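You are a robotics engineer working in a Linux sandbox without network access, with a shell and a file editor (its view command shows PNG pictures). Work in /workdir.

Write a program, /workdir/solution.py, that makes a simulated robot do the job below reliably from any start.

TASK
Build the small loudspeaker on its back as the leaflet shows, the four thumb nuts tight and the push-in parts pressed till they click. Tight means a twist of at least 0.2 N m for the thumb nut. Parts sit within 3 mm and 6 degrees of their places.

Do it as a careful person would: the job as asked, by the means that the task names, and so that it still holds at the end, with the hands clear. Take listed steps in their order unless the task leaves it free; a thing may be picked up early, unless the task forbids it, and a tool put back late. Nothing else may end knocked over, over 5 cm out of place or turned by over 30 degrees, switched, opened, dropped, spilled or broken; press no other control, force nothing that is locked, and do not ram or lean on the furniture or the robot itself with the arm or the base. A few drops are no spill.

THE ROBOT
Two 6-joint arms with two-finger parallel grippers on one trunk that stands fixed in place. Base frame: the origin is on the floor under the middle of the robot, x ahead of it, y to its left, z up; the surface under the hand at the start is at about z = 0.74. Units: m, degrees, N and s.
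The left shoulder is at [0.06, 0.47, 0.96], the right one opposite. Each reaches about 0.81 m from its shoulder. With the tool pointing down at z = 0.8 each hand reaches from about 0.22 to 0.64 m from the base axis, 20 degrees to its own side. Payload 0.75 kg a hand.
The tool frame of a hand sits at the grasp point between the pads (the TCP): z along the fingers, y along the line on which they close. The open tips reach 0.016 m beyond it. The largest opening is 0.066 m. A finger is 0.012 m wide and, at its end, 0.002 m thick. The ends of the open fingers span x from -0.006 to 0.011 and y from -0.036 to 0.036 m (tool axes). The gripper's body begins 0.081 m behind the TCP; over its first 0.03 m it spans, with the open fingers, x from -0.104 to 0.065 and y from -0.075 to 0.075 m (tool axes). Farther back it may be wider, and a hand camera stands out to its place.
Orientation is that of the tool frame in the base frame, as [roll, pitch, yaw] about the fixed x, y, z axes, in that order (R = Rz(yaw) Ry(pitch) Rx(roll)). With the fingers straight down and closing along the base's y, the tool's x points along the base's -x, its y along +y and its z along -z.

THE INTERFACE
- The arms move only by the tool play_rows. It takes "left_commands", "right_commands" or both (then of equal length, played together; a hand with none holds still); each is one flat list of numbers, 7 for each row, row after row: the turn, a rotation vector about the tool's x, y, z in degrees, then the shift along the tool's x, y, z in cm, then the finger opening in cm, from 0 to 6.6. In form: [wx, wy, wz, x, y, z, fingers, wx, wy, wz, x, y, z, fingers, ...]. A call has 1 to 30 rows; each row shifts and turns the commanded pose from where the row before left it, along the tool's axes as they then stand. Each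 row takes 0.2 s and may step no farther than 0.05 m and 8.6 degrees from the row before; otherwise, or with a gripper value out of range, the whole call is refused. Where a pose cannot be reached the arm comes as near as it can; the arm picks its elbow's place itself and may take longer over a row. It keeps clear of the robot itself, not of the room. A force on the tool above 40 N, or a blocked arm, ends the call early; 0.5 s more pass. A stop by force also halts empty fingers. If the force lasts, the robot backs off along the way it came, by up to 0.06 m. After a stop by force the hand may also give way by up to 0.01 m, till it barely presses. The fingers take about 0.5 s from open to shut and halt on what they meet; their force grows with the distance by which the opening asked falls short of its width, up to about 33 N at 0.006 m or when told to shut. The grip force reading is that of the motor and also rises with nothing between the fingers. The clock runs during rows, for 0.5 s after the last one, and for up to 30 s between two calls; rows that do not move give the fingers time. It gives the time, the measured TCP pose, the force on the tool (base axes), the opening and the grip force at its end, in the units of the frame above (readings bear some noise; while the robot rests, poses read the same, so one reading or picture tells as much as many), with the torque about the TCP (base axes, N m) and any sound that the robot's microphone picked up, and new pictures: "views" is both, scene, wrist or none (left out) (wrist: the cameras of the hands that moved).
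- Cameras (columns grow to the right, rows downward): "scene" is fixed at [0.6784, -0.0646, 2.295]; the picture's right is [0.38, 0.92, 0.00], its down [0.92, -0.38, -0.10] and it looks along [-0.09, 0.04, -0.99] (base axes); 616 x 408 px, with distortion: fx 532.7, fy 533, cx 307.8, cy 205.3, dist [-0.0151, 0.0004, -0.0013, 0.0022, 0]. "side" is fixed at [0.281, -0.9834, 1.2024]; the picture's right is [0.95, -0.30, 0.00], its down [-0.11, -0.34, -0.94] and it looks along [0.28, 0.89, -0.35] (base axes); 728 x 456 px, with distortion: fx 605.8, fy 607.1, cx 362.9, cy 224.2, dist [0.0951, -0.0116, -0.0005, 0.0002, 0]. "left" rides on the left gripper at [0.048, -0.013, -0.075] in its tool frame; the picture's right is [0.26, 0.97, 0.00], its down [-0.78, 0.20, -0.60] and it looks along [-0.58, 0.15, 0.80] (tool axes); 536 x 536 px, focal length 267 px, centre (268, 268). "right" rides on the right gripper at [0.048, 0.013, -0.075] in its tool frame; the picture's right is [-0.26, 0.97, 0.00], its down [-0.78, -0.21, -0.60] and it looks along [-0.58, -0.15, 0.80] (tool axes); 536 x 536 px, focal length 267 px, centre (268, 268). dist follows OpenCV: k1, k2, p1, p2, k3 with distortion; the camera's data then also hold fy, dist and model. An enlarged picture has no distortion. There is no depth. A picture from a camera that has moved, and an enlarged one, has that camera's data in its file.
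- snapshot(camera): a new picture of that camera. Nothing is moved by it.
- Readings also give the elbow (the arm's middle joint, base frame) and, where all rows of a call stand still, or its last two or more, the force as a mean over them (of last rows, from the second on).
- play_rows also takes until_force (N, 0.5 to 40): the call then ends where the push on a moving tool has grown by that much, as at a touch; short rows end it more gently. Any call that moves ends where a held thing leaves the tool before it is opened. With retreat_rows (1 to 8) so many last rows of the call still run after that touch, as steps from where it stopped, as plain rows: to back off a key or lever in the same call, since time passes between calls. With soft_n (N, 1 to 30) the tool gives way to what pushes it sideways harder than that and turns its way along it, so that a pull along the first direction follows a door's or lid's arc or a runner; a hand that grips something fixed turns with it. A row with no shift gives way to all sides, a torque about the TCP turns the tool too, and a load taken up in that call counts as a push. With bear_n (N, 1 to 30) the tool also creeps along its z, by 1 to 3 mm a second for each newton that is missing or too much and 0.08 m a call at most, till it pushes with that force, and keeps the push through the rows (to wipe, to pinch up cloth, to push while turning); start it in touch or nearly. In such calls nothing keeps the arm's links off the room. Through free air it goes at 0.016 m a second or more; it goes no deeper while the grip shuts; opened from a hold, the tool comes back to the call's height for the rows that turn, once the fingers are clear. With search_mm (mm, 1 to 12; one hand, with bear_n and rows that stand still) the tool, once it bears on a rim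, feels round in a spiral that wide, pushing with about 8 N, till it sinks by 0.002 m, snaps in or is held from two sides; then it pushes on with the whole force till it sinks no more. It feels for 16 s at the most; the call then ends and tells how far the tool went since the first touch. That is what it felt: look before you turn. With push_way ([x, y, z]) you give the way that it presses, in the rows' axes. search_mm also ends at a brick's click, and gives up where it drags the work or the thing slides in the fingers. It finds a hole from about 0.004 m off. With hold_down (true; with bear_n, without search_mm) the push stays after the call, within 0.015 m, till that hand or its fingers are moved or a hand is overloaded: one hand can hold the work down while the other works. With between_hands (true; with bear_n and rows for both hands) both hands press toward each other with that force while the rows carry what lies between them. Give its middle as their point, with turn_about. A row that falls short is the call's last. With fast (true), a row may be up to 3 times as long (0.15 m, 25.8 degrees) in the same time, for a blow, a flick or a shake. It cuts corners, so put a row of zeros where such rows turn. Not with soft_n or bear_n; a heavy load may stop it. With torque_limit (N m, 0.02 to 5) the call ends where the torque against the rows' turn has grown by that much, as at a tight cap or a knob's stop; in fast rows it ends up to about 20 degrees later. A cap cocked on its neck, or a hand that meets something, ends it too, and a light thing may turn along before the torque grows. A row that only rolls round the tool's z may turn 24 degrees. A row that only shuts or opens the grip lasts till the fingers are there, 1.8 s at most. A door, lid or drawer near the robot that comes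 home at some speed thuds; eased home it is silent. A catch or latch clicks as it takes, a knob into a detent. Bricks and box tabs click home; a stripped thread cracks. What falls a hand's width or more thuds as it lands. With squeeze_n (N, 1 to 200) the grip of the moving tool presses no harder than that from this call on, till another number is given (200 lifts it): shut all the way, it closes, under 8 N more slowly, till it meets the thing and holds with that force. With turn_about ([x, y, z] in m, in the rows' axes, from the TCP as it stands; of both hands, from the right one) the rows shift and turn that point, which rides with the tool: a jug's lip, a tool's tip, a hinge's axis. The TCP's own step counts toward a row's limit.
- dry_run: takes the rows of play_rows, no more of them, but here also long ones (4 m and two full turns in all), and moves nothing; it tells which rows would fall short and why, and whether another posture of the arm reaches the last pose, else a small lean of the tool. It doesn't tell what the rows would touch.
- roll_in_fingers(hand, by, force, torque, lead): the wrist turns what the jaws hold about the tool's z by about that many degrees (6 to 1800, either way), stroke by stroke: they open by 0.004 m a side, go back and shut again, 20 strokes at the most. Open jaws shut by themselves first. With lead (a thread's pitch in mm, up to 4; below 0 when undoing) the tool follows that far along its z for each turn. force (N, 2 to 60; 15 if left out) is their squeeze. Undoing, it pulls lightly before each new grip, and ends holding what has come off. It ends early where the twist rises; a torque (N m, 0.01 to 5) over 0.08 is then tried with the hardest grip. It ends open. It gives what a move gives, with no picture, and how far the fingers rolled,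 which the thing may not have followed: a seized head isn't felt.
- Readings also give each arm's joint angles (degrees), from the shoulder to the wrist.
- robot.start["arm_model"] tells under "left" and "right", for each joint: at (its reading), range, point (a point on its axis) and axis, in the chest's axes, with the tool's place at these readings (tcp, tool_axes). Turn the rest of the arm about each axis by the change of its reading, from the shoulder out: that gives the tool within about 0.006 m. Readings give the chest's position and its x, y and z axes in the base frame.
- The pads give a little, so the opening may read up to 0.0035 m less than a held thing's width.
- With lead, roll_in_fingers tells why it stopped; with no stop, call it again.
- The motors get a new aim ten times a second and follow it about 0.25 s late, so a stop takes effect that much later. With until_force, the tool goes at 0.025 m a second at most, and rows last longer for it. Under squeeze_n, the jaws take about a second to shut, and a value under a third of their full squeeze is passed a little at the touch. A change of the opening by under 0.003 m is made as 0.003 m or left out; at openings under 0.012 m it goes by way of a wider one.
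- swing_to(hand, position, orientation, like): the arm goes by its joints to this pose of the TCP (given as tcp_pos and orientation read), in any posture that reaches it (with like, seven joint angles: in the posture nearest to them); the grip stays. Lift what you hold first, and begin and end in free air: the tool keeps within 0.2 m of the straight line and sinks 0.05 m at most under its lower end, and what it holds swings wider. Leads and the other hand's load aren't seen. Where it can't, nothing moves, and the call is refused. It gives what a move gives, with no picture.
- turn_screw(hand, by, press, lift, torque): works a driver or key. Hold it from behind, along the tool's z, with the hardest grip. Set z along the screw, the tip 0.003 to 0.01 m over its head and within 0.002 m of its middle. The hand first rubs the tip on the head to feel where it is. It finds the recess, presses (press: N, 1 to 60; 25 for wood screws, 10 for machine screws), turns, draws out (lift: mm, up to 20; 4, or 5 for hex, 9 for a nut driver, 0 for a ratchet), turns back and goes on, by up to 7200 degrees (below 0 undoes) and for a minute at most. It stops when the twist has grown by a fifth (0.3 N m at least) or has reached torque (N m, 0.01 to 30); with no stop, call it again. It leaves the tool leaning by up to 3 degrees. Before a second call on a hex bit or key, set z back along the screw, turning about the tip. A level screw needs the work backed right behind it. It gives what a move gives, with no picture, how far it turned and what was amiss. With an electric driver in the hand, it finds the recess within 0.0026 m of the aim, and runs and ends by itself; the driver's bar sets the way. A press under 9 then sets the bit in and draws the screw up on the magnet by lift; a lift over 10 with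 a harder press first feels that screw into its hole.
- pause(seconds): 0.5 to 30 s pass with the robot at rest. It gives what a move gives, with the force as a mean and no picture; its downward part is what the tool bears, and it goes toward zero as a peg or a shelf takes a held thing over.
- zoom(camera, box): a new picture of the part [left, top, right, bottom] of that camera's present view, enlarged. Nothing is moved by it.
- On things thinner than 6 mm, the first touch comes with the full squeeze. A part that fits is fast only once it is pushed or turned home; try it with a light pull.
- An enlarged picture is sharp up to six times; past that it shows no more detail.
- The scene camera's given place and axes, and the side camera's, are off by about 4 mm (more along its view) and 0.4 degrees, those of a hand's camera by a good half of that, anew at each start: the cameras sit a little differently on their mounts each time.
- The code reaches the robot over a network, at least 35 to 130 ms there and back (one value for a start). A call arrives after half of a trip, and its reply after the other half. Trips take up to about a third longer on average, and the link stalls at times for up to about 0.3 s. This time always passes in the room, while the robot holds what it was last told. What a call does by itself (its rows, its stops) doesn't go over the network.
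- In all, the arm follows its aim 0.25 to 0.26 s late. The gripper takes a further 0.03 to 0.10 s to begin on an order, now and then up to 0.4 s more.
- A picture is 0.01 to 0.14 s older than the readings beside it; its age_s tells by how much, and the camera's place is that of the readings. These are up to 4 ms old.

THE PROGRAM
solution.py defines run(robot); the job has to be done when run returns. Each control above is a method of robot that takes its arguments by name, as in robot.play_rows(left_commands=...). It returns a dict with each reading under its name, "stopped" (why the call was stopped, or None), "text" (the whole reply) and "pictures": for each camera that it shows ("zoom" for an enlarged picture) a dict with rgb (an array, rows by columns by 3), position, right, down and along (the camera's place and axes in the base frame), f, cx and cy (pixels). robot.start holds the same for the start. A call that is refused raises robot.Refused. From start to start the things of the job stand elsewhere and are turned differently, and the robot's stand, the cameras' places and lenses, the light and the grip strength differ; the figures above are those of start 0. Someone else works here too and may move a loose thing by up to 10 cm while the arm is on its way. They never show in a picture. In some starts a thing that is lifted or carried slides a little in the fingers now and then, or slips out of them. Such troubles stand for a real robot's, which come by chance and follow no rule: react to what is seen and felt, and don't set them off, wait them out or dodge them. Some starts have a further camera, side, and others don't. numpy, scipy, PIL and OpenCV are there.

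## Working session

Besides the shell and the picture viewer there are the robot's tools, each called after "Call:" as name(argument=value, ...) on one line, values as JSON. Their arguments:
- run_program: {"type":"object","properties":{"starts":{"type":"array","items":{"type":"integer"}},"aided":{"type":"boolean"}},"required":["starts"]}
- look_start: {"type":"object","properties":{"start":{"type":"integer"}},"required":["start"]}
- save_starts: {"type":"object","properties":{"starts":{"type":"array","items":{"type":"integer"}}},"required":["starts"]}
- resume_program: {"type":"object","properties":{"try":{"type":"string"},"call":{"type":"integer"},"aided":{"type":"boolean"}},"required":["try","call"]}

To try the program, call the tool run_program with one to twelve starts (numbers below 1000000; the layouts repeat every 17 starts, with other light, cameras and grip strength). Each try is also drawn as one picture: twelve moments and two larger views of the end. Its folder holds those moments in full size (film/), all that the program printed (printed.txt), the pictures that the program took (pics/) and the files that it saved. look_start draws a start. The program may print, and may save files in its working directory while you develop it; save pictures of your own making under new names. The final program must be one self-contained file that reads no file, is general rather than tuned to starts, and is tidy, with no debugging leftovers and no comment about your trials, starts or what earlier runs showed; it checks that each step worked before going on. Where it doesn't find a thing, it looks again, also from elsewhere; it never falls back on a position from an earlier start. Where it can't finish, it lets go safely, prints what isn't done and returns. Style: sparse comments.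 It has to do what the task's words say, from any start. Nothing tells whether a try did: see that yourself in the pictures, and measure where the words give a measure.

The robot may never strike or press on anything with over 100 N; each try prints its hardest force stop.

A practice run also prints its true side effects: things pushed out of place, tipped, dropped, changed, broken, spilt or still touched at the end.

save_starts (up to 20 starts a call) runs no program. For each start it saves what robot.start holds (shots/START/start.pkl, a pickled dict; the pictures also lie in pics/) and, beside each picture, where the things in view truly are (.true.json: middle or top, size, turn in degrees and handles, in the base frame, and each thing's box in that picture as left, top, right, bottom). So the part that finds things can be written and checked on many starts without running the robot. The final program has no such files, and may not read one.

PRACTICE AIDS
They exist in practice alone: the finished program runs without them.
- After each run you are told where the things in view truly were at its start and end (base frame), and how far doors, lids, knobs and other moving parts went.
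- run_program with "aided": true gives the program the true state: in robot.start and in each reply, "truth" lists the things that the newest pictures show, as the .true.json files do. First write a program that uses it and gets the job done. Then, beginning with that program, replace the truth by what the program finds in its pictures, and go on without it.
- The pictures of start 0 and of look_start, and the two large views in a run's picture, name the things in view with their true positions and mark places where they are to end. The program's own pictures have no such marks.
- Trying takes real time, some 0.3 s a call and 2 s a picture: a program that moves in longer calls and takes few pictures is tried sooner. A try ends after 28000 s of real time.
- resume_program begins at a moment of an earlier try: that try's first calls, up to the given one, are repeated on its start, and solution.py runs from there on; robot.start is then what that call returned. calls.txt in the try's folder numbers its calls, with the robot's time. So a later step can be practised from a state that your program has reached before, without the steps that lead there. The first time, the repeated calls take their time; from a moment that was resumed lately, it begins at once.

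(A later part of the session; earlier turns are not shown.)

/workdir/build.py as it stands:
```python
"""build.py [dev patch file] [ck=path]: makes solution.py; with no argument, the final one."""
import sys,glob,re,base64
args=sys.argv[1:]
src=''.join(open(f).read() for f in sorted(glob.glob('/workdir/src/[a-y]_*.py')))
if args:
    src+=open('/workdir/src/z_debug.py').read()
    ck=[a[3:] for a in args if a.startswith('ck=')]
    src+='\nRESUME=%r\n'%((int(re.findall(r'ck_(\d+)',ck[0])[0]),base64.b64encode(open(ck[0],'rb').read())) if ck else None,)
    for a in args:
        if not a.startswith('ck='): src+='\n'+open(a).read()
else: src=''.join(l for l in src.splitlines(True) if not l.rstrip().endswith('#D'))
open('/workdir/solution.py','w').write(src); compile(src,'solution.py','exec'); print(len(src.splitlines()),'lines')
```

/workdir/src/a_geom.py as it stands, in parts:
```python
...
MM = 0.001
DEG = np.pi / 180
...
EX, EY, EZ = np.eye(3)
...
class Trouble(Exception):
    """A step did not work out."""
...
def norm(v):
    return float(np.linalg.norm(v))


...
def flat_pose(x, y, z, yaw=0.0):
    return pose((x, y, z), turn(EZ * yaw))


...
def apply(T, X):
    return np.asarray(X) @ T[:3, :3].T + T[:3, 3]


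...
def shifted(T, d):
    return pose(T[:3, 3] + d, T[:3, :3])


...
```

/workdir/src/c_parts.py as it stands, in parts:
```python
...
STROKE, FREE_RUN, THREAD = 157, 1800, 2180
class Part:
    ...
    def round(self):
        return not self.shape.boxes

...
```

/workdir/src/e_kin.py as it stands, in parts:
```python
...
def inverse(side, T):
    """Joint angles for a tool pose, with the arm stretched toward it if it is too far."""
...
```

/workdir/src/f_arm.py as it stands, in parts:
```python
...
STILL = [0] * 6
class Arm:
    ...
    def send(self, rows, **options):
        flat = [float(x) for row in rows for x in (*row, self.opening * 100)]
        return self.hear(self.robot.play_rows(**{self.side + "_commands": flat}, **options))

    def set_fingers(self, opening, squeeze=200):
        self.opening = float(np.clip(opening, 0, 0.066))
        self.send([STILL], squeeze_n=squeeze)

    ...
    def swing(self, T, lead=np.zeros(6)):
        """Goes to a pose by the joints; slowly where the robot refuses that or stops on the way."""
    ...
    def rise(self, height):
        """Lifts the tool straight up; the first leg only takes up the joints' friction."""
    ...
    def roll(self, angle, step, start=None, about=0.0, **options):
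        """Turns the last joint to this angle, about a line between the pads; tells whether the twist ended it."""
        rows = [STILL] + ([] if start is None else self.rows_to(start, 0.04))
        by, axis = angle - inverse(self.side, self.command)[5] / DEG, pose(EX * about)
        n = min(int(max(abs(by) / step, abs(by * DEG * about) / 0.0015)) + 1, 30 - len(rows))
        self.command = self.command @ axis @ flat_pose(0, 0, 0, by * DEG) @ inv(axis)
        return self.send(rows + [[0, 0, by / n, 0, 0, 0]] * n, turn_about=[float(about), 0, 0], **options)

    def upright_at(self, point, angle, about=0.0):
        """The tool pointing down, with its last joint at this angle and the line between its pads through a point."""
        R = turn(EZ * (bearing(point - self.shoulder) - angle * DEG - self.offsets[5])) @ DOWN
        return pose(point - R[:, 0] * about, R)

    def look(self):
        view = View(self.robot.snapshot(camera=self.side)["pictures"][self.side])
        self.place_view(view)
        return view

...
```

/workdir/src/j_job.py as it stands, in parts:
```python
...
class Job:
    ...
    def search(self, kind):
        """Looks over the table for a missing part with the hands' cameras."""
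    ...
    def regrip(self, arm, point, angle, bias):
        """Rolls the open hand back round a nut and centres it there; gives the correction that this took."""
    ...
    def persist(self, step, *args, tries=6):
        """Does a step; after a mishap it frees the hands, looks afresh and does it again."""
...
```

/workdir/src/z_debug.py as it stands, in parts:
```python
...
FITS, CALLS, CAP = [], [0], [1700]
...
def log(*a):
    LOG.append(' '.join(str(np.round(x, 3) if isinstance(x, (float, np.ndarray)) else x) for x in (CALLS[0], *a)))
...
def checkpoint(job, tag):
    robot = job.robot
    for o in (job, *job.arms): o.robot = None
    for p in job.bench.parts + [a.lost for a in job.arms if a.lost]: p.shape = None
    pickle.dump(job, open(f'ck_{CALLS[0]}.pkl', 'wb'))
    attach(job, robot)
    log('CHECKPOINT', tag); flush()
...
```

```bash
cd /workdir && cat src/z_debug.py; cat x0.py; grep -h "TRUTH nut" runs/042_start191/log.txt | head -3; ls x*.py; grep -l "torque" x*.py
```

```text
import pickle, time, base64, traceback
np.set_printoptions(precision=3, suppress=True, linewidth=200)
FITS, CALLS, CAP = [], [0], [1700]
LOG = []
def log(*a):
    LOG.append(' '.join(str(np.round(x, 3) if isinstance(x, (float, np.ndarray)) else x) for x in (CALLS[0], *a)))
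def flush():
    open('log.txt', 'w').write('\n'.join(LOG) + '\n'); pickle.dump(FITS, open('fits.pkl', 'wb'))
def register():
    import sys, types
    m = sys.modules['sol'] = types.ModuleType('sol')
    for k, v in list(globals().items()):
        if isinstance(v, type) and v.__module__ == __name__: v.__module__ = 'sol'; setattr(m, k, v)
def resume(robot):
    register()
    if not RESUME: return None
    job = pickle.loads(base64.b64decode(RESUME[1])); CALLS[0] = RESUME[0]; attach(job, robot); return job
def log_fit(view, shape, prior, fit, others):
    name = lambda s: ([k for k, v in SHAPES.items() if v is s] + ['fingers'])[0]
    d = offset(fit.pose, prior)
    log('fit', len(FITS), name(shape), 'q', round(fit.quality, 2), 'n', fit.count, *mmdeg(d))
    FITS.append(dict(call=CALLS[0], key=view.key, camera=view.camera, kind=name(shape), prior=prior, pose=fit.pose, quality=fit.quality,
                     gap=view.arm.gap if view.arm else None, tool=view.arm.pose if view.arm else None, others=[(name(s), T) for s, T in others]))
KIND = {'speaker cabinet': 'cabinet', 'damping block': 'block', 'speaker baffle': 'baffle', 'crossover board': 'board', 'thumb nut': 'nut', 'woofer': 'woofer', 'tweeter': 'tweeter', 'bass vent': 'vent', 'level knob': 'knob'}
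def truepose(t):
    k = KIND[t['name']]; c = np.array(t['centre'])
    if t['tilt'] > 45:
        R = turn(EZ * (t['yaw'] + 180) * DEG) @ turn(EY * t['tilt'] * DEG); return pose(c - R[:, 2] * t['size'][2] / 2, R)
    return flat_pose(c[0], c[1], c[2] - t['size'][2] / 2 if k == 'baffle' else t['foot_top_z'][0], t['yaw'] * DEG)
class Counted:
    def __init__(s, robot): s.robot, s.start, s.Refused, s.truth = robot, robot.start, robot.Refused, robot.start.get('truth')
    def __getattr__(s, n):
        def f(**kw):
            CALLS[0] += 1
            r = getattr(s.robot, n)(**kw)
            if r.get('truth'): s.truth = r['truth']
            if r.get('time_s', 0) > CAP[0]: raise TimeoutError('overtime')
            return r
        return f
def checkpoint(job, tag):
    robot = job.robot
    for o in (job, *job.arms): o.robot = None
    for p in job.bench.parts + [a.lost for a in job.arms if a.lost]: p.shape = None
    pickle.dump(job, open(f'ck_{CALLS[0]}.pkl', 'wb'))
    attach(job, robot)
    log('CHECKPOINT', tag); flush()
def attach(job, robot):
    for o in (job, *job.arms): o.robot = robot
    for p in job.bench.parts + [a.lost for a in job.arms if a.lost]: p.shape = SHAPES[p.kind]
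    if job.anchor is not job.cabinet: job.cabinet.shape = SHAPES['covered']
def truth_of(job, kind, near=None):
    L = [t for t in job.robot.truth or [] if KIND.get(t['name']) == kind]
    if near is not None: L = sorted(L, key=lambda t: norm(t['centre'] - near))[:1]
    for t in L: log('TRUTH', kind, t['centre'], t['yaw'], t['tilt'], t['foot_top_z'])
def mmdeg(d): return [' '.join('%.1f' % x for x in v).join('[]') for v in (d[:3] * 1000, d[3:] / DEG)]
def log_call(arm, r):
    extra = [l for l in r['text'].splitlines() if not l.startswith(('left_', 'right_', 'chest', 'time_s')) or len(l) > 90]
    extra = [l for l in extra if 'joints allow' not in l and l.strip()]
    log('call', arm.side[0], r['time_s'], (arm.reading[:3, 3] * 1000).round(1), round(arm.gap * 1000, 1), r[arm.side + '_ft_force'], r[arm.side + '_ft_torque'][2], r[arm.side + '_joint angles'][-1], *extra)

def run(robot):
    robot = Counted(robot); t0 = time.process_time()
    job = resume(robot) or Job(robot)
    try:
        try:
            if job.cabinet is None: job.prepare()
            elif job.done == 0: job.persist(job.move_cabinet)
            job.assemble()
        except Trouble as trouble: print(f"Not done ({trouble}): " + ", ".join(kind for kind, _ in SEATS[job.done:]))
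        checkpoint(job, 'end')
        job.leave()
    except Exception: log(traceback.format_exc()); print(traceback.format_exc()[-300:])
    print('troubles', sum('TROUBLE' in l for l in LOG), 'cpu', round(time.process_time() - t0))
    flush()

89 TRUTH nut [0.38, -0.186, 0.747] 78.0 0 [0.74, 0.754]
240 TRUTH nut [0.357, -0.253, 0.747] 71.0 0 [0.74, 0.754]
260 TRUTH nut [0.471, 0.077, 0.747] -72.0 0 [0.74, 0.754]
x0.py
x1.py
x2.py
x3.py
x4.py
x5.py
x6.py
x7.py
x8.py
xd.py
xs.py
x2.py
x5.py
x7.py
```

```bash
cd /workdir && cat > x9.py <<'E'
def nut_yaw(job, arm, point):
    arm.look()
    t = min((t for t in job.robot.truth if t['name'] == 'thumb nut'), key=lambda t: norm(t['centre'] - point))
    return t['yaw'], t['centre'][2], round(norm((t['centre'] - point)[:2]) * 1000)
def tighten(self, arm, seat):
    bias, resisted = np.zeros(3), False
    ladder = [0.25, 0.25, 0.25, 0.3, 0.35, 0.4, 0.5] if self.done % 2 else [0.08, 0.12, 0.16, 0.2, 0.25, 0.25, 0.3, 0.4, 0.5]
    for _ in range(30):
        point = apply(self.cabinet.pose, seat + EZ * (0.0198 + 0.0008 * max(0, THREAD - self.turned) / 360))
        slow = resisted or self.turned > FREE_RUN
        span, step, squeeze, limit = (70, 5, 200, ladder[0]) if slow else (STROKE, 22.5, 15, 0.2)
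        bias = self.regrip(arm, point, -span, bias)
        stopped = arm.roll(span, step, squeeze_n=squeeze, torque_limit=limit)
        went = arm.wrist_angle + span
        self.turned += went
        tw, gap = arm.twist, arm.gap
        if stopped: arm.set_fingers(0.04)
        if slow: log("LADDER", self.done, arm.side[0], limit, round(self.turned), round(went, 1), stopped, 'twist', tw, 'gap', round(gap * 1000, 1), 'yaw', *nut_yaw(self, arm, point), self.sounds)
        if stopped:
            if slow: ladder.pop(0)
            if not ladder: return arm.rise(0.035)
            arm.swing(shifted(arm.upright_at(point, arm.wrist_angle), bias), arm.ROLLING)
    raise Trouble("the nut does not come tight")
Job.tighten = tighten
SEATS = SEATS[:8]
E
python3 build.py x9.py; grep -n "SEATS" src/*.py | cut -c1-140 | head -20
```

```text
2227 lines
src/c_parts.py:133:SEATS = [("board", (72, 0, 17)), ("block", (-50, -23.75, 10.3)), ("block", (-50, 23.75, 10.3)),
src/g_plan.py:277:            for kind, seat in SEATS:
src/j_job.py:16:        return SEATS[self.done][0] in PUSH_IN and self.sounds[-1:] not in ([], ["pop"])
src/j_job.py:76:                seat = apply(self.cabinet.pose, np.array(SEATS[self.done][1]) * MM)
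src/j_job.py:291:        seats = [np.array(seat) * MM for kind, seat in SEATS if kind == part.kind]
src/j_job.py:640:        for kind, seat in SEATS[self.done:]:
src/j_job.py:663:        print(f"Not done ({trouble}): " + ", ".join(kind for kind, _ in SEATS[job.done:]))
src/z_debug.py:71:        except Trouble as trouble: print(f"Not done ({trouble}): " + ", ".join(kind for kind, _ in SEATS[job.done:]))
```

```bash
cd /workdir && sed -i '$d' x9.py && cat >> x9.py <<'E'
def assemble(self):
    for kind, seat in SEATS[self.done:8]:
        checkpoint(self, kind)
        self.sounds.clear()
        self.persist(self.install, kind, np.array(seat) * MM)
        self.done, self.delivered, self.missed = self.done + 1, False, []
Job.assemble = assemble
E
python3 build.py x9.py
```

```text
2233 lines
```

Call:
run_program(starts=[207,209,213,214], aided=true)

```text
start 207: the program ran to its end; ended at 1429 s after 757 calls; force stops 0; side effects: none; picture: runs/044_start207/film.png
truly, at the start (base frame, m): speaker cabinet middle [0.443, 0.127, 0.785], turned -177.0 degrees; damping block middle [0.487, 0.468, 0.752], turned -151.0 degrees; damping block middle [0.584, 0.517, 0.752], turned -174.0 degrees; speaker baffle middle [0.57, -0.345, 0.759], turned 41.0 degrees; crossover board middle [0.477, 0.321, 0.752], turned -50.0 degrees; thumb nut middle [0.528, -0.056, 0.747], turned 76.0 degrees; thumb nut middle [0.327, -0.007, 0.747], turned -90.0 degrees; thumb nut middle [0.432, -0.035, 0.747], turned -172.0 degrees; thumb nut middle [0.52, -0.15, 0.747], turned 167.0 degrees; woofer middle [0.335, 0.403, 0.775], turned 75.0 degrees; tweeter middle [0.612, 0.432, 0.756], turned 19.0 degrees; bass vent middle [0.705, 0.545, 0.755], turned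 -81.0 degrees; bass vent middle [0.774, 0.46, 0.755], turned 138.0 degrees; level knob middle [0.345, -0.133, 0.749], turned 71.0 degrees; baffle rest middle [0.693, -0.16, 0.747], turned -78.0 degrees
truly, at the end (base frame, m): speaker cabinet middle [0.332, 0.093, 0.785], turned -107.0 degrees; damping block middle [0.323, 0.147, 0.762], turned -107.0 degrees; damping block middle [0.368, 0.133, 0.762], turned 73.0 degrees; speaker baffle middle [0.332, 0.092, 0.824], turned -107.0 degrees; crossover board middle [0.31, 0.024, 0.769], turned -107.0 degrees; thumb nut middle [0.427, 0.183, 0.831], turned 169.0 degrees; thumb nut middle [0.305, 0.221, 0.831], turned 26.0 degrees; thumb nut middle [0.359, -0.035, 0.831], turned -75.0 degrees; thumb nut middle [0.237, 0.003, 0.831], turned -101.0 degrees; woofer middle [0.335, 0.403, 0.775], turned 75.0 degrees; tweeter middle [0.612, 0.432, 0.756], turned 19.0 degrees; bass vent middle [0.705, 0.545, 0.755], turned -81.0 degrees; bass vent middle [0.774, 0.46, 0.755], turned 138.0 degrees; level knob middle [0.345, -0.133, 0.749], turned 71.0 degrees
troubles 2 cpu 88

start 209: the program ran to its end; ended at 1706 s after 890 calls; force stops 0; side effects: monitor nut1 is still touched; picture: runs/044_start209/film.png
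truly, at the start (base frame, m): speaker cabinet middle [0.559, 0.089, 0.785], turned -3.0 degrees; damping block middle [0.61, 0.443, 0.752], turned 150.0 degrees; damping block middle [0.435, 0.443, 0.752], turned 100.0 degrees; speaker baffle middle [0.638, -0.397, 0.763], turned -7.0 degrees; crossover board middle [0.557, 0.237, 0.752], turned -38.0 degrees; thumb nut middle [0.336, 0.078, 0.747], turned 91.0 degrees; thumb nut middle [0.314, -0.307, 0.747], turned -79.0 degrees; thumb nut middle [0.287, -0.074, 0.747], turned 151.0 degrees; thumb nut middle [0.332, -0.232, 0.747], turned -95.0 degrees; woofer middle [0.415, 0.27, 0.775], turned 36.0 degrees; tweeter middle [0.529, 0.518, 0.756], turned -62.0 degrees; bass vent middle [0.632, 0.325, 0.755], turned -13.0 degrees; bass vent middle [0.361, 0.152, 0.755], turned 73.0 degrees; level knob middle [0.526, -0.212, 0.749], turned -49.0 degrees
truly, at the end (base frame, m): speaker cabinet middle [0.326, 0.076, 0.785], turned -109.0 degrees; damping block middle [0.365, 0.117, 0.762], turned -108.0 degrees; damping block middle [0.319, 0.133, 0.762], turned 71.0 degrees; speaker baffle middle [0.327, 0.076, 0.824], turned -108.0 degrees; crossover board middle [0.303, 0.008, 0.769], turned -109.0 degrees; thumb nut middle [0.302, 0.205, 0.831], turned 125.0 degrees; thumb nut middle [0.229, -0.012, 0.831], turned 13.0 degrees; thumb nut middle [0.35, -0.052, 0.831], turned 128.0 degrees; thumb nut middle [0.423, 0.164, 0.831], turned 42.0 degrees; woofer middle [0.415, 0.27, 0.775], turned 36.0 degrees; tweeter middle [0.529, 0.518, 0.756], turned -62.0 degrees; bass vent middle [0.632, 0.325, 0.755], turned -13.0 degrees; bass vent middle [0.487, 0.352, 0.765], turned 69.0 degrees; level knob middle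 [0.526, -0.212, 0.749], turned -49.0 degrees
at}, **options))
                     ~~~~~~~~~~~~~~~~~~~~^^^^^^^^^^^^^^^^^^^^^^^^^^^^^^^^^^^^^^^^^^^^^^
  File "solution.py", line 2162, in f
    if r.get('time_s', 0) > CAP[0]: raise TimeoutError('overtime')
                                    ^^^^^^^^^^^^^^^^^^^^^^^^^^^^^^
TimeoutError: overtime

troubles 4 cpu 106

start 213: the program ran to its end; ended at 1703 s after 764 calls; force stops 0; side effects: none; picture: runs/044_start213/film.png
truly, at the start (base frame, m): speaker cabinet middle [0.399, -0.079, 0.785], turned 85.0 degrees; damping block middle [0.394, 0.107, 0.752], turned -69.0 degrees; damping block middle [0.519, 0.455, 0.752], turned 46.0 degrees; speaker baffle middle [0.694, -0.46, 0.765], turned 69.0 degrees; crossover board middle [0.572, 0.258, 0.752], turned -22.0 degrees; thumb nut middle [0.555, -0.074, 0.747], turned 54.0 degrees; thumb nut middle [0.513, -0.283, 0.747], turned 57.0 degrees; thumb nut middle [0.357, -0.319, 0.747], turned 135.0 degrees; thumb nut middle [0.382, -0.488, 0.747], turned 175.0 degrees; woofer middle [0.606, 0.043, 0.775], turned -156.0 degrees; tweeter middle [0.64, 0.46, 0.756], turned 1.0 degrees; bass vent middle [0.734, 0.394, 0.755], turned 175.0 degrees; bass vent middle [0.313, 0.211, 0.755], turned 2.0 degrees; level knob middle [0.614, -0.103, 0.749], turned 90.0 degrees
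truly, at the end (base frame, m): speaker cabinet middle [0.386, -0.076, 0.785], turned 79.0 degrees; damping block middle [0.353, -0.12, 0.762], turned 79.0 degrees; damping block middle [0.4, -0.13, 0.762], turned -101.0 degrees; speaker baffle middle [0.387, -0.076, 0.824], turned 79.0 degrees; crossover board middle [0.399, -0.005, 0.769], turned 79.0 degrees; thumb nut middle [0.345, 0.048, 0.831], turned -97.0 degrees; thumb nut middle [0.427, -0.2, 0.831], turned -53.0 degrees; thumb nut middle [0.357, -0.319, 0.747], turned 135.0 degrees; thumb nut middle [0.382, -0.488, 0.747], turned 175.0 degrees; woofer middle [0.606, 0.043, 0.775], turned -156.0 degrees; tweeter middle [0.64, 0.46, 0.756], turned 1.0 degrees; bass vent middle [0.734, 0.394, 0.755], turned 175.0 degrees; bass vent middle [0.313, 0.217, 0.755], turned 81.0 degrees; level knob middle [0.614, -0.103, 0.749], turned 90.0 degrees
at}, **options))
                     ~~~~~~~~~~~~~~~~~~~~^^^^^^^^^^^^^^^^^^^^^^^^^^^^^^^^^^^^^^^^^^^^^^
  File "solution.py", line 2162, in f
    if r.get('time_s', 0) > CAP[0]: raise TimeoutError('overtime')
                                    ^^^^^^^^^^^^^^^^^^^^^^^^^^^^^^
TimeoutError: overtime

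troubles 6 cpu 192

start 214: the program ran to its end; ended at 1706 s after 894 calls; force stops 0; side effects: none; picture: runs/044_start214/film.png
truly, at the start (base frame, m): speaker cabinet middle [0.518, 0.027, 0.785], turned 95.0 degrees; damping block middle [0.716, 0.369, 0.752], turned -81.0 degrees; damping block middle [0.618, 0.476, 0.752], turned -47.0 degrees; speaker baffle middle [0.579, -0.381, 0.764], turned 121.0 degrees; crossover board middle [0.459, 0.317, 0.752], turned -128.0 degrees; thumb nut middle [0.382, 0.07, 0.747], turned -38.0 degrees; thumb nut middle [0.484, -0.171, 0.747], turned -74.0 degrees; thumb nut middle [0.379, -0.297, 0.747], turned 16.0 degrees; thumb nut middle [0.478, -0.303, 0.747], turned 94.0 degrees; woofer middle [0.337, 0.266, 0.775], turned -81.0 degrees; tweeter middle [0.774, 0.449, 0.756], turned 91.0 degrees; bass vent middle [0.59, 0.287, 0.755], turned -112.0 degrees; bass vent middle [0.482, 0.414, 0.755], turned -2.0 degrees; level knob middle [0.318, -0.01, 0.749], turned 163.0 degrees; baffle rest middle [0.644, -0.258, 0.747], turned -88.0 degrees
truly, at the end (base frame, m): speaker cabinet middle [0.34, 0.085, 0.785], turned 67.0 degrees; damping block middle [0.299, 0.047, 0.762], turned -113.0 degrees; damping block middle [0.343, 0.028, 0.762], turned 67.0 degrees; speaker baffle middle [0.34, 0.085, 0.824], turned 67.0 degrees; crossover board middle [0.368, 0.152, 0.769], turned 67.0 degrees; thumb nut middle [0.326, 0.215, 0.831], turned -82.0 degrees; thumb nut middle [0.444, 0.165, 0.831], turned 135.0 degrees; thumb nut middle [0.237, 0.005, 0.831], turned -117.0 degrees; thumb nut middle [0.354, -0.045, 0.831], turned -34.0 degrees; woofer middle [0.348, 0.281, 0.775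], turned -67.0 degrees; tweeter middle [0.774, 0.449, 0.756], turned 91.0 degrees; bass vent middle [0.59, 0.287, 0.755], turned -112.0 degrees; bass vent middle [0.482, 0.414, 0.755], turned -2.0 degrees; level knob middle [0.44, 0.23, 0.749], turned -178.0 degrees; leaflet middle [0.794, 0.078, 0.873], turned -91.0 degrees
at}, **options))
                     ~~~~~~~~~~~~~~~~~~~~^^^^^^^^^^^^^^^^^^^^^^^^^^^^^^^^^^^^^^^^^^^^^^
  File "solution.py", line 2162, in f
    if r.get('time_s', 0) > CAP[0]: raise TimeoutError('overtime')
                                    ^^^^^^^^^^^^^^^^^^^^^^^^^^^^^^
TimeoutError: overtime

troubles 3 cpu 102
```

```bash
cd /workdir; python3 build.py >/dev/null; for s in 207 209 213 214; do echo == $s; grep -h "LADDER" runs/044_start$s/log.txt | awk '{ $2=""; print }' | sed 's/twist //; s/gap //' | awk '!($7=="False" && c[$2]++>4)' | cut -c1-90 | head -48; done
```

```text
== 207
232  4 l 0.08 2020 140.0 False -0.05 23.9 yaw -148.0 0.831 2 []
235  4 l 0.08 2159 139.4 False -0.2 23.9 yaw 76.0 0.831 3 []
239  4 l 0.08 2177 17.6 True 0.13 23.9 yaw 63.0 0.831 3 []
244  4 l 0.12 2200 22.8 True 0.15 23.9 yaw 59.0 0.831 2 []
249  4 l 0.16 2230 30.2 True 0.25 23.9 yaw 52.0 0.831 3 []
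254  4 l 0.2 2234 4.1 True 0.12 25.1 yaw 45.0 0.831 3 []
259  4 l 0.25 2238 3.7 True 0.02 24.6 yaw 42.0 0.831 3 []
264  4 l 0.25 2240 1.8 True 0.05 24.4 yaw 42.0 0.831 4 []
269  4 l 0.3 2248 8.7 True 0.1 24.6 yaw 41.0 0.831 5 []
274  4 l 0.4 2303 55.1 True -0.01 0.0 yaw 41.0 0.831 21 []
281  4 l 0.5 2315 11.9 True -0.01 0.0 yaw 38.0 0.831 19 []
320  5 r 0.25 2021 139.6 False -0.09 24.1 yaw 99.0 0.831 3 []
323  5 r 0.25 2160 139.3 False -0.23 23.9 yaw -40.0 0.831 3 []
327  5 r 0.25 2175 14.6 True 0.22 23.9 yaw -49.0 0.831 3 []
332  5 r 0.25 2191 15.8 True 0.22 23.9 yaw -50.0 0.831 4 []
337  5 r 0.25 2207 16.6 True 0.22 23.9 yaw -51.0 0.831 4 []
342  5 r 0.3 2226 19.2 True 0.17 23.9 yaw -52.0 0.831 4 []
347  5 r 0.35 2249 22.6 True 0.16 23.9 yaw -56.0 0.831 4 []
352  5 r 0.4 2275 25.9 True 0.23 23.9 yaw -59.0 0.831 3 []
357  5 r 0.5 2307 31.6 True 0.09 24.2 yaw -63.0 0.831 3 []
410  6 l 0.08 2021 139.9 False -0.1 24.1 yaw 4.0 0.831 2 []
413  6 l 0.08 2161 139.9 False -0.09 23.9 yaw -134.0 0.831 3 []
417  6 l 0.08 2182 21.7 True 0.16 23.9 yaw -152.0 0.831 3 []
422  6 l 0.12 2188 5.6 True 0.15 25.8 yaw -156.0 0.831 3 []
427  6 l 0.16 2193 5.5 True 0.12 25.6 yaw -162.0 0.831 4 []
432  6 l 0.2 2194 0.8 True -0.02 24.5 yaw -166.0 0.831 4 []
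437  6 l 0.25 2196 1.3 True 0.05 24.2 yaw -169.0 0.831 4 []
442  6 l 0.25 2197 1.7 True 0.08 24.1 yaw -169.0 0.831 4 []
447  6 l 0.3 2222 24.3 True 0.35 15.1 yaw -173.0 0.831 13 []
452  6 l 0.4 2226 4.9 True 0.24 23.0 yaw -177.0 0.831 10 []
457  6 l 0.5 2236 9.7 True 0.24 23.0 yaw 178.0 0.831 10 []
494  7 r 0.25 2021 139.8 False -0.03 23.9 yaw 111.0 0.831 5 []
497  7 r 0.25 2161 139.9 False -0.05 23.9 yaw -27.0 0.831 5 []
501  7 r 0.25 2219 58.3 True 0.22 23.9 yaw -78.0 0.831 5 []
506  7 r 0.25 2234 14.9 True 0.28 23.9 yaw -81.0 0.831 4 []
511  7 r 0.25 2251 17.1 True 0.24 23.9 yaw -81.0 0.831 3 []
516  7 r 0.3 2270 19.3 True 0.08 24.1 yaw -82.0 0.831 3 []
521  7 r 0.35 2294 23.4 True 0.04 24.2 yaw -85.0 0.831 3 []
526  7 r 0.4 2376 82.3 True -0.02 0.0 yaw -89.0 0.831 17 []
534  7 r 0.5 2516 139.7 False -0.07 0.0 yaw -91.0 0.831 19 []
537  7 r 0.5 2656 140.0 False -0.01 0.0 yaw -94.0 0.831 37 []
540  7 r 0.5 2796 140.1 False 0.01 0.0 yaw -94.0 0.831 39 []
604  7 r 0.25 4763 2.1 True 0.17 25.8 yaw -94.0 0.831 3 []
609  7 r 0.25 4764 0.8 True 0.03 25.3 yaw -94.0 0.831 3 []
614  7 r 0.25 4766 1.7 True -0.05 25.1 yaw -94.0 0.831 3 []
619  7 r 0.3 4799 33.2 True 0.21 23.0 yaw -97.0 0.831 6 []
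624  7 r 0.35 4847 48.0 True -0.03 0.0 yaw -98.0 0.831 17 []
722  7 l 0.25 8364 0.2 True -0.09 24.6 yaw -102.0 0.831 3 []
== 209
259  4 l 0.08 2020 139.4 False 0.01 23.9 yaw -22.0 0.831 2 []
262  4 l 0.08 2159 139.5 False -0.08 23.9 yaw -160.0 0.831 3 []
266  4 l 0.08 2199 40.0 True 0.15 23.9 yaw 166.0 0.831 3 []
271  4 l 0.12 2203 4.0 True 0.04 24.3 yaw 160.0 0.831 3 []
276  4 l 0.16 2211 7.8 True 0.21 23.9 yaw 154.0 0.831 3 []
281  4 l 0.2 2221 10.5 True 0.18 23.9 yaw 151.0 0.831 2 []
286  4 l 0.25 2235 13.4 True 0.29 23.9 yaw 148.0 0.831 3 []
291  4 l 0.25 2252 16.9 True 0.08 23.9 yaw 147.0 0.831 3 []
296  4 l 0.3 2269 17.6 True 0.04 23.9 yaw 147.0 0.831 2 []
301  4 l 0.4 2336 66.7 True 0.15 23.2 yaw 142.0 0.831 10 []
306  4 l 0.5 2370 34.5 True -0.04 0.0 yaw 140.0 0.831 20 []
341  5 r 0.25 2021 139.9 False -0.03 23.9 yaw -38.0 0.831 5 []
344  5 r 0.25 2160 139.1 False -0.1 23.9 yaw -175.0 0.831 5 []
348  5 r 0.25 2188 28.5 True 0.24 23.9 yaw 162.0 0.831 5 []
353  5 r 0.25 2191 3.0 True 0.24 25.8 yaw 163.0 0.831 5 []
358  5 r 0.25 2223 31.8 True 0.32 23.9 yaw 159.0 0.831 5 []
363  5 r 0.3 2260 36.7 True 0.36 23.9 yaw 153.0 0.831 5 []
368  5 r 0.35 2302 41.9 True 0.22 23.9 yaw 150.0 0.831 5 []
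373  5 r 0.4 2305 3.2 True -0.05 24.3 yaw 146.0 0.831 5 []
378  5 r 0.5 2311 5.9 True 0.09 24.3 yaw 142.0 0.831 6 []
432  6 l 0.08 2020 139.6 False -0.13 25.5 yaw -132.0 0.831 2 []
435  6 l 0.08 2159 139.5 False -0.12 23.9 yaw 83.0 0.831 2 []
439  6 l 0.08 2163 3.6 True 0.13 23.9 yaw 83.0 0.831 3 []
444  6 l 0.12 2174 11.0 True 0.27 23.9 yaw 76.0 0.831 3 []
449  6 l 0.16 2190 15.8 True 0.32 23.9 yaw 71.0 0.831 4 []
454  6 l 0.2 2208 18.3 True 0.22 23.9 yaw 69.0 0.831 4 []
459  6 l 0.25 2231 23.3 True 0.2 23.9 yaw 66.0 0.831 3 []
464  6 l 0.25 2257 26.3 True 0.17 23.9 yaw 63.0 0.831 3 []
469  6 l 0.3 2286 28.7 True 0.18 23.9 yaw 61.0 0.831 4 []
474  6 l 0.4 2364 77.8 True 0.22 23.2 yaw 54.0 0.831 11 []
479  6 l 0.5 2409 44.7 True 0.05 0.0 yaw 52.0 0.831 21 []
513  7 r 0.25 2020 139.8 False -0.07 23.9 yaw -160.0 0.831 4 []
516  7 r 0.25 2160 139.4 False -0.14 23.9 yaw 64.0 0.831 4 []
520  7 r 0.25 2191 31.0 True 0.25 23.9 yaw 39.0 0.831 4 []
525  7 r 0.25 2196 5.1 True 0.12 25.8 yaw 36.0 0.831 4 []
530  7 r 0.25 2198 2.1 True -0.03 24.7 yaw 32.0 0.831 3 []
535  7 r 0.3 2199 1.5 True 0.09 24.3 yaw 31.0 0.831 1 []
540  7 r 0.35 2256 56.8 True -0.02 0.0 yaw 29.0 0.831 19 []
545  7 r 0.4 2266 9.6 True 0.03 0.0 yaw 28.0 0.831 15 []
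549  7 r 0.5 2405 139.1 False -0.15 0.0 yaw 27.0 0.831 18 []
552  7 r 0.5 2545 140.1 False -0.02 0.0 yaw 24.0 0.831 38 []
555  7 r 0.5 2685 139.9 False -0.04 0.0 yaw 24.0 0.831 39 []
619  7 r 0.25 4658 6.5 True 0.21 23.9 yaw 22.0 0.831 3 []
624  7 r 0.25 4667 9.2 True 0.16 23.9 yaw 22.0 0.831 4 []
629  7 r 0.25 4678 10.3 True 0.14 23.9 yaw 22.0 0.831 3 []
634  7 r 0.3 4712 34.3 True -0.0 17.1 yaw 19.0 0.831 10 []
639  7 r 0.35 4711 -0.8 True -0.17 19.4 yaw 18.0 0.831 8 []
644  7 r 0.4 4713 1.5 True 0.04 0.0 yaw 15.0 0.831 12 []
== 213
236  4 r 0.08 2021 139.8 False -0.08 24.0 yaw 142.0 0.831 1 []
239  4 r 0.08 2161 139.8 False -0.07 24.0 yaw 4.0 0.831 2 []
243  4 r 0.08 2173 11.9 True 0.1 24.1 yaw -3.0 0.831 1 []
248  4 r 0.12 2193 19.7 True 0.16 24.0 yaw -10.0 0.831 2 []
253  4 r 0.16 2223 30.8 True 0.22 24.0 yaw -20.0 0.831 2 []
258  4 r 0.2 2227 3.8 True 0.1 25.5 yaw -26.0 0.831 2 []
263  4 r 0.25 2229 1.4 True -0.0 24.3 yaw -31.0 0.831 2 []
268  4 r 0.25 2230 1.2 True 0.2 24.1 yaw -34.0 0.831 2 []
273  4 r 0.3 2233 3.4 True 0.23 24.1 yaw -36.0 0.831 2 []
278  4 r 0.4 2240 6.3 True 0.09 24.1 yaw -38.0 0.831 2 []
283  4 r 0.5 2293 53.7 True 0.1 22.9 yaw -41.0 0.831 8 []
334  5 l 0.25 2021 140.3 False -0.0 24.0 yaw 72.0 0.831 2 []
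337  5 l 0.25 2160 139.2 False -0.21 24.0 yaw -62.0 0.831 1 []
341  5 l 0.25 2179 19.4 True 0.22 24.1 yaw -75.0 0.831 1 []
346  5 l 0.25 2202 22.2 True 0.17 24.1 yaw -77.0 0.831 0 []
351  5 l 0.25 2226 24.7 True 0.19 24.1 yaw -80.0 0.831 0 []
356  5 l 0.3 2254 28.2 True 0.15 24.3 yaw -80.0 0.831 1 []
361  5 l 0.35 2335 80.4 True 0.07 0.0 yaw -80.0 0.831 15 []
367  5 l 0.4 2475 140.1 False 0.04 0.0 yaw -83.0 0.831 19 []
370  5 l 0.4 2615 139.6 False -0.07 0.0 yaw -84.0 0.831 37 []
373  5 l 0.4 2755 140.0 False 0.02 0.0 yaw -84.0 0.831 40 []
440  5 l 0.25 4894 33.5 True 0.17 24.1 yaw -87.0 0.831 0 []
447  5 l 0.25 4896 1.4 True 0.13 25.6 yaw -87.0 0.831 0 []
452  5 l 0.25 4897 1.8 True 0.01 25.3 yaw -87.0 0.831 1 []
457  5 l 0.3 4936 38.3 True 0.31 22.9 yaw -92.0 0.831 8 []
462  5 l 0.35 4986 50.7 True -0.05 0.0 yaw -92.0 0.831 17 []
587  5 l 0.25 8535 32.0 True -0.02 24.1 yaw -85.0 0.831 1 []
594  5 l 0.25 8567 31.4 True 0.13 24.1 yaw -86.0 0.831 1 []
599  5 l 0.25 8572 6.0 True 0.23 26.0 yaw -85.0 0.831 1 []
604  5 l 0.3 8606 33.7 True 0.05 24.1 yaw -86.0 0.831 1 []
609  5 l 0.35 8693 86.9 True 0.02 0.0 yaw -86.0 0.831 14 []
709  5 l 0.25 12210 1.7 True 0.06 24.4 yaw -92.0 0.831 4 []
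714  5 l 0.25 12212 2.4 True 0.14 24.3 yaw -93.0 0.831 4 []
719  5 l 0.25 12220 7.3 True 0.18 16.9 yaw -93.0 0.831 17 []
== 214
236  4 r 0.08 2020 139.6 False -0.06 24.1 yaw -173.0 0.831 4 []
239  4 r 0.08 2160 139.7 False -0.08 24.1 yaw 49.0 0.831 4 []
243  4 r 0.08 2188 28.5 True 0.18 24.1 yaw 25.0 0.831 3 []
248  4 r 0.12 2198 9.2 True 0.15 25.6 yaw 16.0 0.831 3 []
253  4 r 0.16 2198 0.6 True 0.09 24.5 yaw 14.0 0.831 4 []
258  4 r 0.2 2204 6.1 True 0.21 24.1 yaw 5.0 0.831 5 []
263  4 r 0.25 2212 7.6 True 0.22 24.1 yaw 4.0 0.831 6 []
268  4 r 0.25 2221 9.0 True 0.26 24.1 yaw 1.0 0.831 6 []
273  4 r 0.3 2234 12.7 True 0.2 24.1 yaw -1.0 0.831 4 []
278  4 r 0.4 2251 17.2 True 0.06 24.1 yaw -4.0 0.831 4 []
283  4 r 0.5 2315 64.4 True 0.1 23.0 yaw -7.0 0.831 5 []
320  5 l 0.25 2021 139.6 False -0.11 24.1 yaw 114.0 0.831 1 []
323  5 l 0.25 2161 140.1 False -0.08 24.1 yaw -24.0 0.831 3 []
327  5 l 0.25 2191 30.0 True 0.27 24.1 yaw -46.0 0.831 2 []
332  5 l 0.25 2224 32.8 True 0.29 24.1 yaw -50.0 0.831 3 []
337  5 l 0.25 2227 3.4 True 0.1 25.6 yaw -50.0 0.831 3 []
342  5 l 0.3 2266 39.1 True 0.21 24.1 yaw -55.0 0.831 3 []
347  5 l 0.35 2275 9.0 True 0.07 25.2 yaw -55.0 0.831 3 []
352  5 l 0.4 2329 54.0 True 0.03 0.0 yaw -56.0 0.831 18 []
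359  5 l 0.5 2340 10.1 True -0.02 0.0 yaw -59.0 0.831 17 []
392  6 r 0.08 2020 139.5 False -0.13 24.1 yaw 109.0 0.831 4 []
395  6 r 0.08 2159 139.9 False -0.12 24.1 yaw -29.0 0.831 3 []
399  6 r 0.08 2200 40.5 True 0.25 24.1 yaw -65.0 0.831 3 []
404  6 r 0.12 2209 9.2 True 0.15 24.1 yaw -75.0 0.831 5 []
409  6 r 0.16 2221 11.5 True 0.31 24.1 yaw -79.0 0.831 5 []
414  6 r 0.2 2235 14.6 True 0.23 24.1 yaw -82.0 0.831 5 []
419  6 r 0.25 2254 18.4 True 0.22 24.1 yaw -85.0 0.831 3 []
424  6 r 0.25 2274 20.8 True 0.17 24.1 yaw -87.0 0.831 3 []
429  6 r 0.3 2298 23.2 True 0.17 24.1 yaw -89.0 0.831 3 []
434  6 r 0.4 2350 52.3 True 0.44 13.7 yaw -91.0 0.831 11 []
439  6 r 0.5 2389 39.4 True 0.09 0.0 yaw -93.0 0.831 15 []
465  6 r 0.08 2391 1.5 True 0.19 25.9 yaw -93.0 0.831 3 []
470  6 r 0.12 2394 3.1 True 0.29 25.9 yaw -92.0 0.831 2 []
477  6 r 0.16 2397 2.8 True 0.34 25.9 yaw -92.0 0.831 3 []
482  6 r 0.2 2400 3.8 True 0.34 25.9 yaw -92.0 0.831 3 []
487  6 r 0.25 2429 28.9 True 0.14 24.1 yaw -93.0 0.831 4 []
492  6 r 0.25 2456 26.9 True 0.26 23.8 yaw -94.0 0.831 5 []
496  6 r 0.3 2595 139.1 False -0.19 0.0 yaw -96.0 0.831 17 []
499  6 r 0.3 2735 139.8 False -0.08 0.0 yaw -99.0 0.831 33 []
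502  6 r 0.3 2875 139.7 False -0.05 0.0 yaw -99.0 0.831 36 []
590  6 r 0.08 5830 0.5 True -0.0 24.8 yaw -99.0 0.831 3 []
595  6 r 0.12 5830 0.6 True 0.05 24.5 yaw -100.0 0.831 2 []
600  6 r 0.16 5831 0.8 True 0.07 24.5 yaw -100.0 0.831 1 []
605  6 r 0.2 5833 1.4 True 0.1 24.5 yaw -100.0 0.831 2 []
610  6 r 0.25 5836 3.1 True 0.13 24.5 yaw -100.0 0.831 3 []
615  6 r 0.25 5853 17.5 True 0.03 0.0 yaw -103.0 0.831 14 []
620  6 r 0.3 5864 11.4 True -0.02 0.0 yaw -103.0 0.831 16 []
715  6 l 0.08 9093 -0.2 True -0.06 24.8 yaw -107.0 0.831 4 []
```

```bash
cd /workdir && cat > t83.py <<'E'
import glob,re,sys,numpy as np
w=lambda a:(a+180)%360-180
def yaw(l): return float(re.search(r'\] ([\d.-]+) ',l)[1])
R=[]
for d in sorted(glob.glob('runs/03[89]_*')+glob.glob('runs/04[0124]_*')):
    L=open(d+'/log.txt').read().splitlines(); cab=nut=None; cur=None
    for i,l in enumerate(L):
        if 'CHECKPOINT nut' in l: cur=dict(d=d,lad=[],st=[],fed=0,tr=0)
        if 'TRUTH nut' in l: nut=yaw(l)
        if 'TRUTH cabinet' in l:
            cab=yaw(l)
            if cur and 'n0' in cur and cur.get('seated'):
                cur.update(n1=nut,c1=cab); R.append(cur); cur=None
        if cur is None: continue
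        if 'TROUBLE' in l and cur['fed']: cur['tr']+=1
        if 'FED nut' in l: cur.update(n0=nut,c0=cab,z=float(l.split()[-1]),lad=[],st=[]); cur['fed']+=1
        if 'LADDER' in l: s=l.split(); cur['lad'].append((float(s[4]),s[7]=='True',float(s[13])))
        if ' STROKE ' in l: s=l.split(); cur['st'].append((float(s[2])+float(s[3]),float(s[3]),s[4]=='True',float(s[6])))
        if 'SEATED nut' in l: cur['seated']=1
for r in R:
    if r['lad']: print(r['d'][-3:],'cab turned',w(r['c1']-r['c0']),'z',r['z'],'tr',r['tr'],' '.join('%g:%d'%(a,w(r['n0']-y)) for a,s,y in r['lad'][:12] if s))
N=[r for r in R if not r['lad'] and not r['tr'] and r['fed']==1]
T=np.array([(w(r['n0']-r['n1']-(r['c0']-r['c1'])),w(r['c1']-r['c0']),r['z'],r['st'][-1][0],r['st'][-1][3],r['st'][-1][1]) for r in N])
np.set_printoptions(suppress=True,linewidth=160)
print(len(T)); print(np.percentile(T,[0,1,5,25,50,75,95,100],axis=0).round(1)); print(np.corrcoef(T.T)[0].round(2))
print(np.histogram(T[:,0],np.arange(-20,80,4)))
for m in (T[:,4]>24.5,T[:,4]<=24.5): print(m.sum(),np.percentile(T[m,0],[0,5,50,95,100]))
E
python3 t83.py
```

```text
207 cab turned -4.0 z 5.276 tr 0 0.08:9 0.12:13 0.16:20 0.2:27 0.25:30 0.25:30 0.3:31 0.4:31 0.5:34
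207 cab turned -1.0 z 5.36 tr 0 0.25:20 0.25:21 0.25:22 0.3:23 0.35:27 0.4:30 0.5:34
207 cab turned -2.0 z 5.187 tr 0 0.08:16 0.12:20 0.16:26 0.2:30 0.25:33 0.25:33 0.3:37 0.4:41 0.5:46
207 cab turned -9.0 z 5.563 tr 2 0.25:28 0.25:31 0.25:31 0.3:32 0.35:35 0.4:39
209 cab turned -4.0 z 4.986 tr 0 0.08:11 0.12:17 0.16:23 0.2:26 0.25:29 0.25:30 0.3:30 0.4:35 0.5:37
209 cab turned 0.0 z 6.035 tr 0 0.25:20 0.25:19 0.25:23 0.3:29 0.35:32 0.4:36 0.5:40
209 cab turned -4.0 z 5.128 tr 0 0.08:12 0.12:19 0.16:24 0.2:26 0.25:29 0.25:32 0.3:34 0.4:41 0.5:43
213 cab turned 1.0 z 6.049 tr 0 0.08:13 0.12:20 0.16:30 0.2:36 0.25:41 0.25:44 0.3:46 0.4:48 0.5:51
214 cab turned 1.0 z 7.038 tr 0 0.08:3 0.12:12 0.16:14 0.2:23 0.25:24 0.25:27 0.3:29 0.4:32 0.5:35
214 cab turned -4.0 z 5.583 tr 0 0.25:21 0.25:25 0.25:25 0.3:30 0.35:30 0.4:31 0.5:34
214 cab turned -3.0 z 5.019 tr 0 0.08:13 0.12:23 0.16:27 0.2:30 0.25:33 0.25:35 0.3:37 0.4:39 0.5:41
232
[[ -43.    -1.     4.3 2188.7   23.    -0.1]
 [   7.9   -1.     4.4 2190.8   23.9    0.7]
 [  16.6   -1.     4.8 2193.2   23.9    1.4]
 [  24.     0.     5.3 2197.7   24.1    2.9]
 [  29.     0.     5.7 2203.2   24.2    6.7]
 [  31.     0.     6.  2216.3   24.8   23.8]
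 [  44.     1.     6.4 2230.    25.7   33.2]
 [ 132.     1.     7.8 2480.4   26.    42.6]]
[ 1.   -0.07  0.02 -0.2  -0.07 -0.16]
(array([ 0,  0,  0,  0,  0,  1,  1,  2,  6,  6, 32, 40, 92, 27,  7,  3,  9,  3,  1,  0,  0,  0,  0,  0]), array([-20, -16, -12,  -8,  -4,   0,   4,   8,  12,  16,  20,  24,  28,  32,  36,  40,  44,  48,  52,  56,  60,  64,  68,  72,  76]))
79 [-43.  15.  29.  44.  46.]
153 [  7.   19.6  29.   44.  132. ]
```

```bash
cd /workdir; cat > x10.py <<'E'
def nut_yaw(job, arm, point):
    arm.look()
    t = min((t for t in job.robot.truth if t['name'] == 'thumb nut'), key=lambda t: norm(t['centre'] - point))
    c = [t['yaw'] for t in job.robot.truth if t['name'] == 'speaker baffle']
    return t['yaw'], (c or [999])[0]
def step(self, arm, point, by):
    arm.command = arm.command @ flat_pose(0, 0, 0, by * DEG)
    arm.send([[0, 0, by, 0, 0, 0]] + [STILL] * 3)
    log("STEP", self.done, arm.side[0], by, round(arm.wrist_angle, 1), round(inverse(arm.side, arm.command)[5] / DEG, 1), arm.twist, round(arm.gap * 1000, 1), *nut_yaw(self, arm, point))
def tighten(self, arm, seat):
    bias = np.zeros(3)
    for _ in range(8):
        point = apply(self.cabinet.pose, seat + EZ * (0.0198 + 0.0008 * max(0, THREAD - self.turned) / 360))
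        slow = self.turned > FREE_RUN
        span, size, squeeze, limit = (70, 5, 200, 0.25) if slow else (STROKE, 22.5, 15, 0.2)
        if self.turned > 1950: break
        bias = self.regrip(arm, point, -span, bias)
        arm.roll(span, size, squeeze_n=squeeze, torque_limit=limit)
        self.turned += arm.wrist_angle + span
    bias = self.regrip(arm, point, -70, bias)
    arm.roll(35, 8, squeeze_n=200)
    base = []
    for k in range(24):
        step(self, arm, point, 5)
        if k < 3: base.append(arm.twist)
        elif arm.twist - np.mean(base) < -0.4 or arm.gap < 0.0232: break
    for k in range(5): step(self, arm, point, -4)
    arm.set_fingers(0.04)
    arm.rise(0.035)
Job.tighten = tighten
def assemble(self):
    for kind, seat in SEATS[self.done:6]:
        checkpoint(self, kind)
        self.sounds.clear()
        self.persist(self.install, kind, np.array(seat) * MM)
        self.done, self.delivered, self.missed = self.done + 1, False, []
Job.assemble = assemble
CAP[0] = 700
E
python3 build.py x10.py; for s in 203 204 207 209 210 211 212 213 214; do echo $s $(grep -B30 "CHECKPOINT nut" runs/043_start$s/log.txt | grep " call " | awk '{print $4}' | awk 'NR==1||$1-p>30{print} {p=$1}'); done
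```

```text
2240 lines
203 390.7 475.1 586.4 726.6
204 344.0 455.6 557.5 700.1
207 247.8 352.0 462.4 592.1
209 312.5 391.8 494.2 628.5
210 279.0 394.5 499.2 625.8
211 276.7 398.3 526.8 669.4
212 272.0 390.7 495.9 628.2
213 262.6 341.9 480.9 605.9
214 263.8 349.9 455.4 562.0
```

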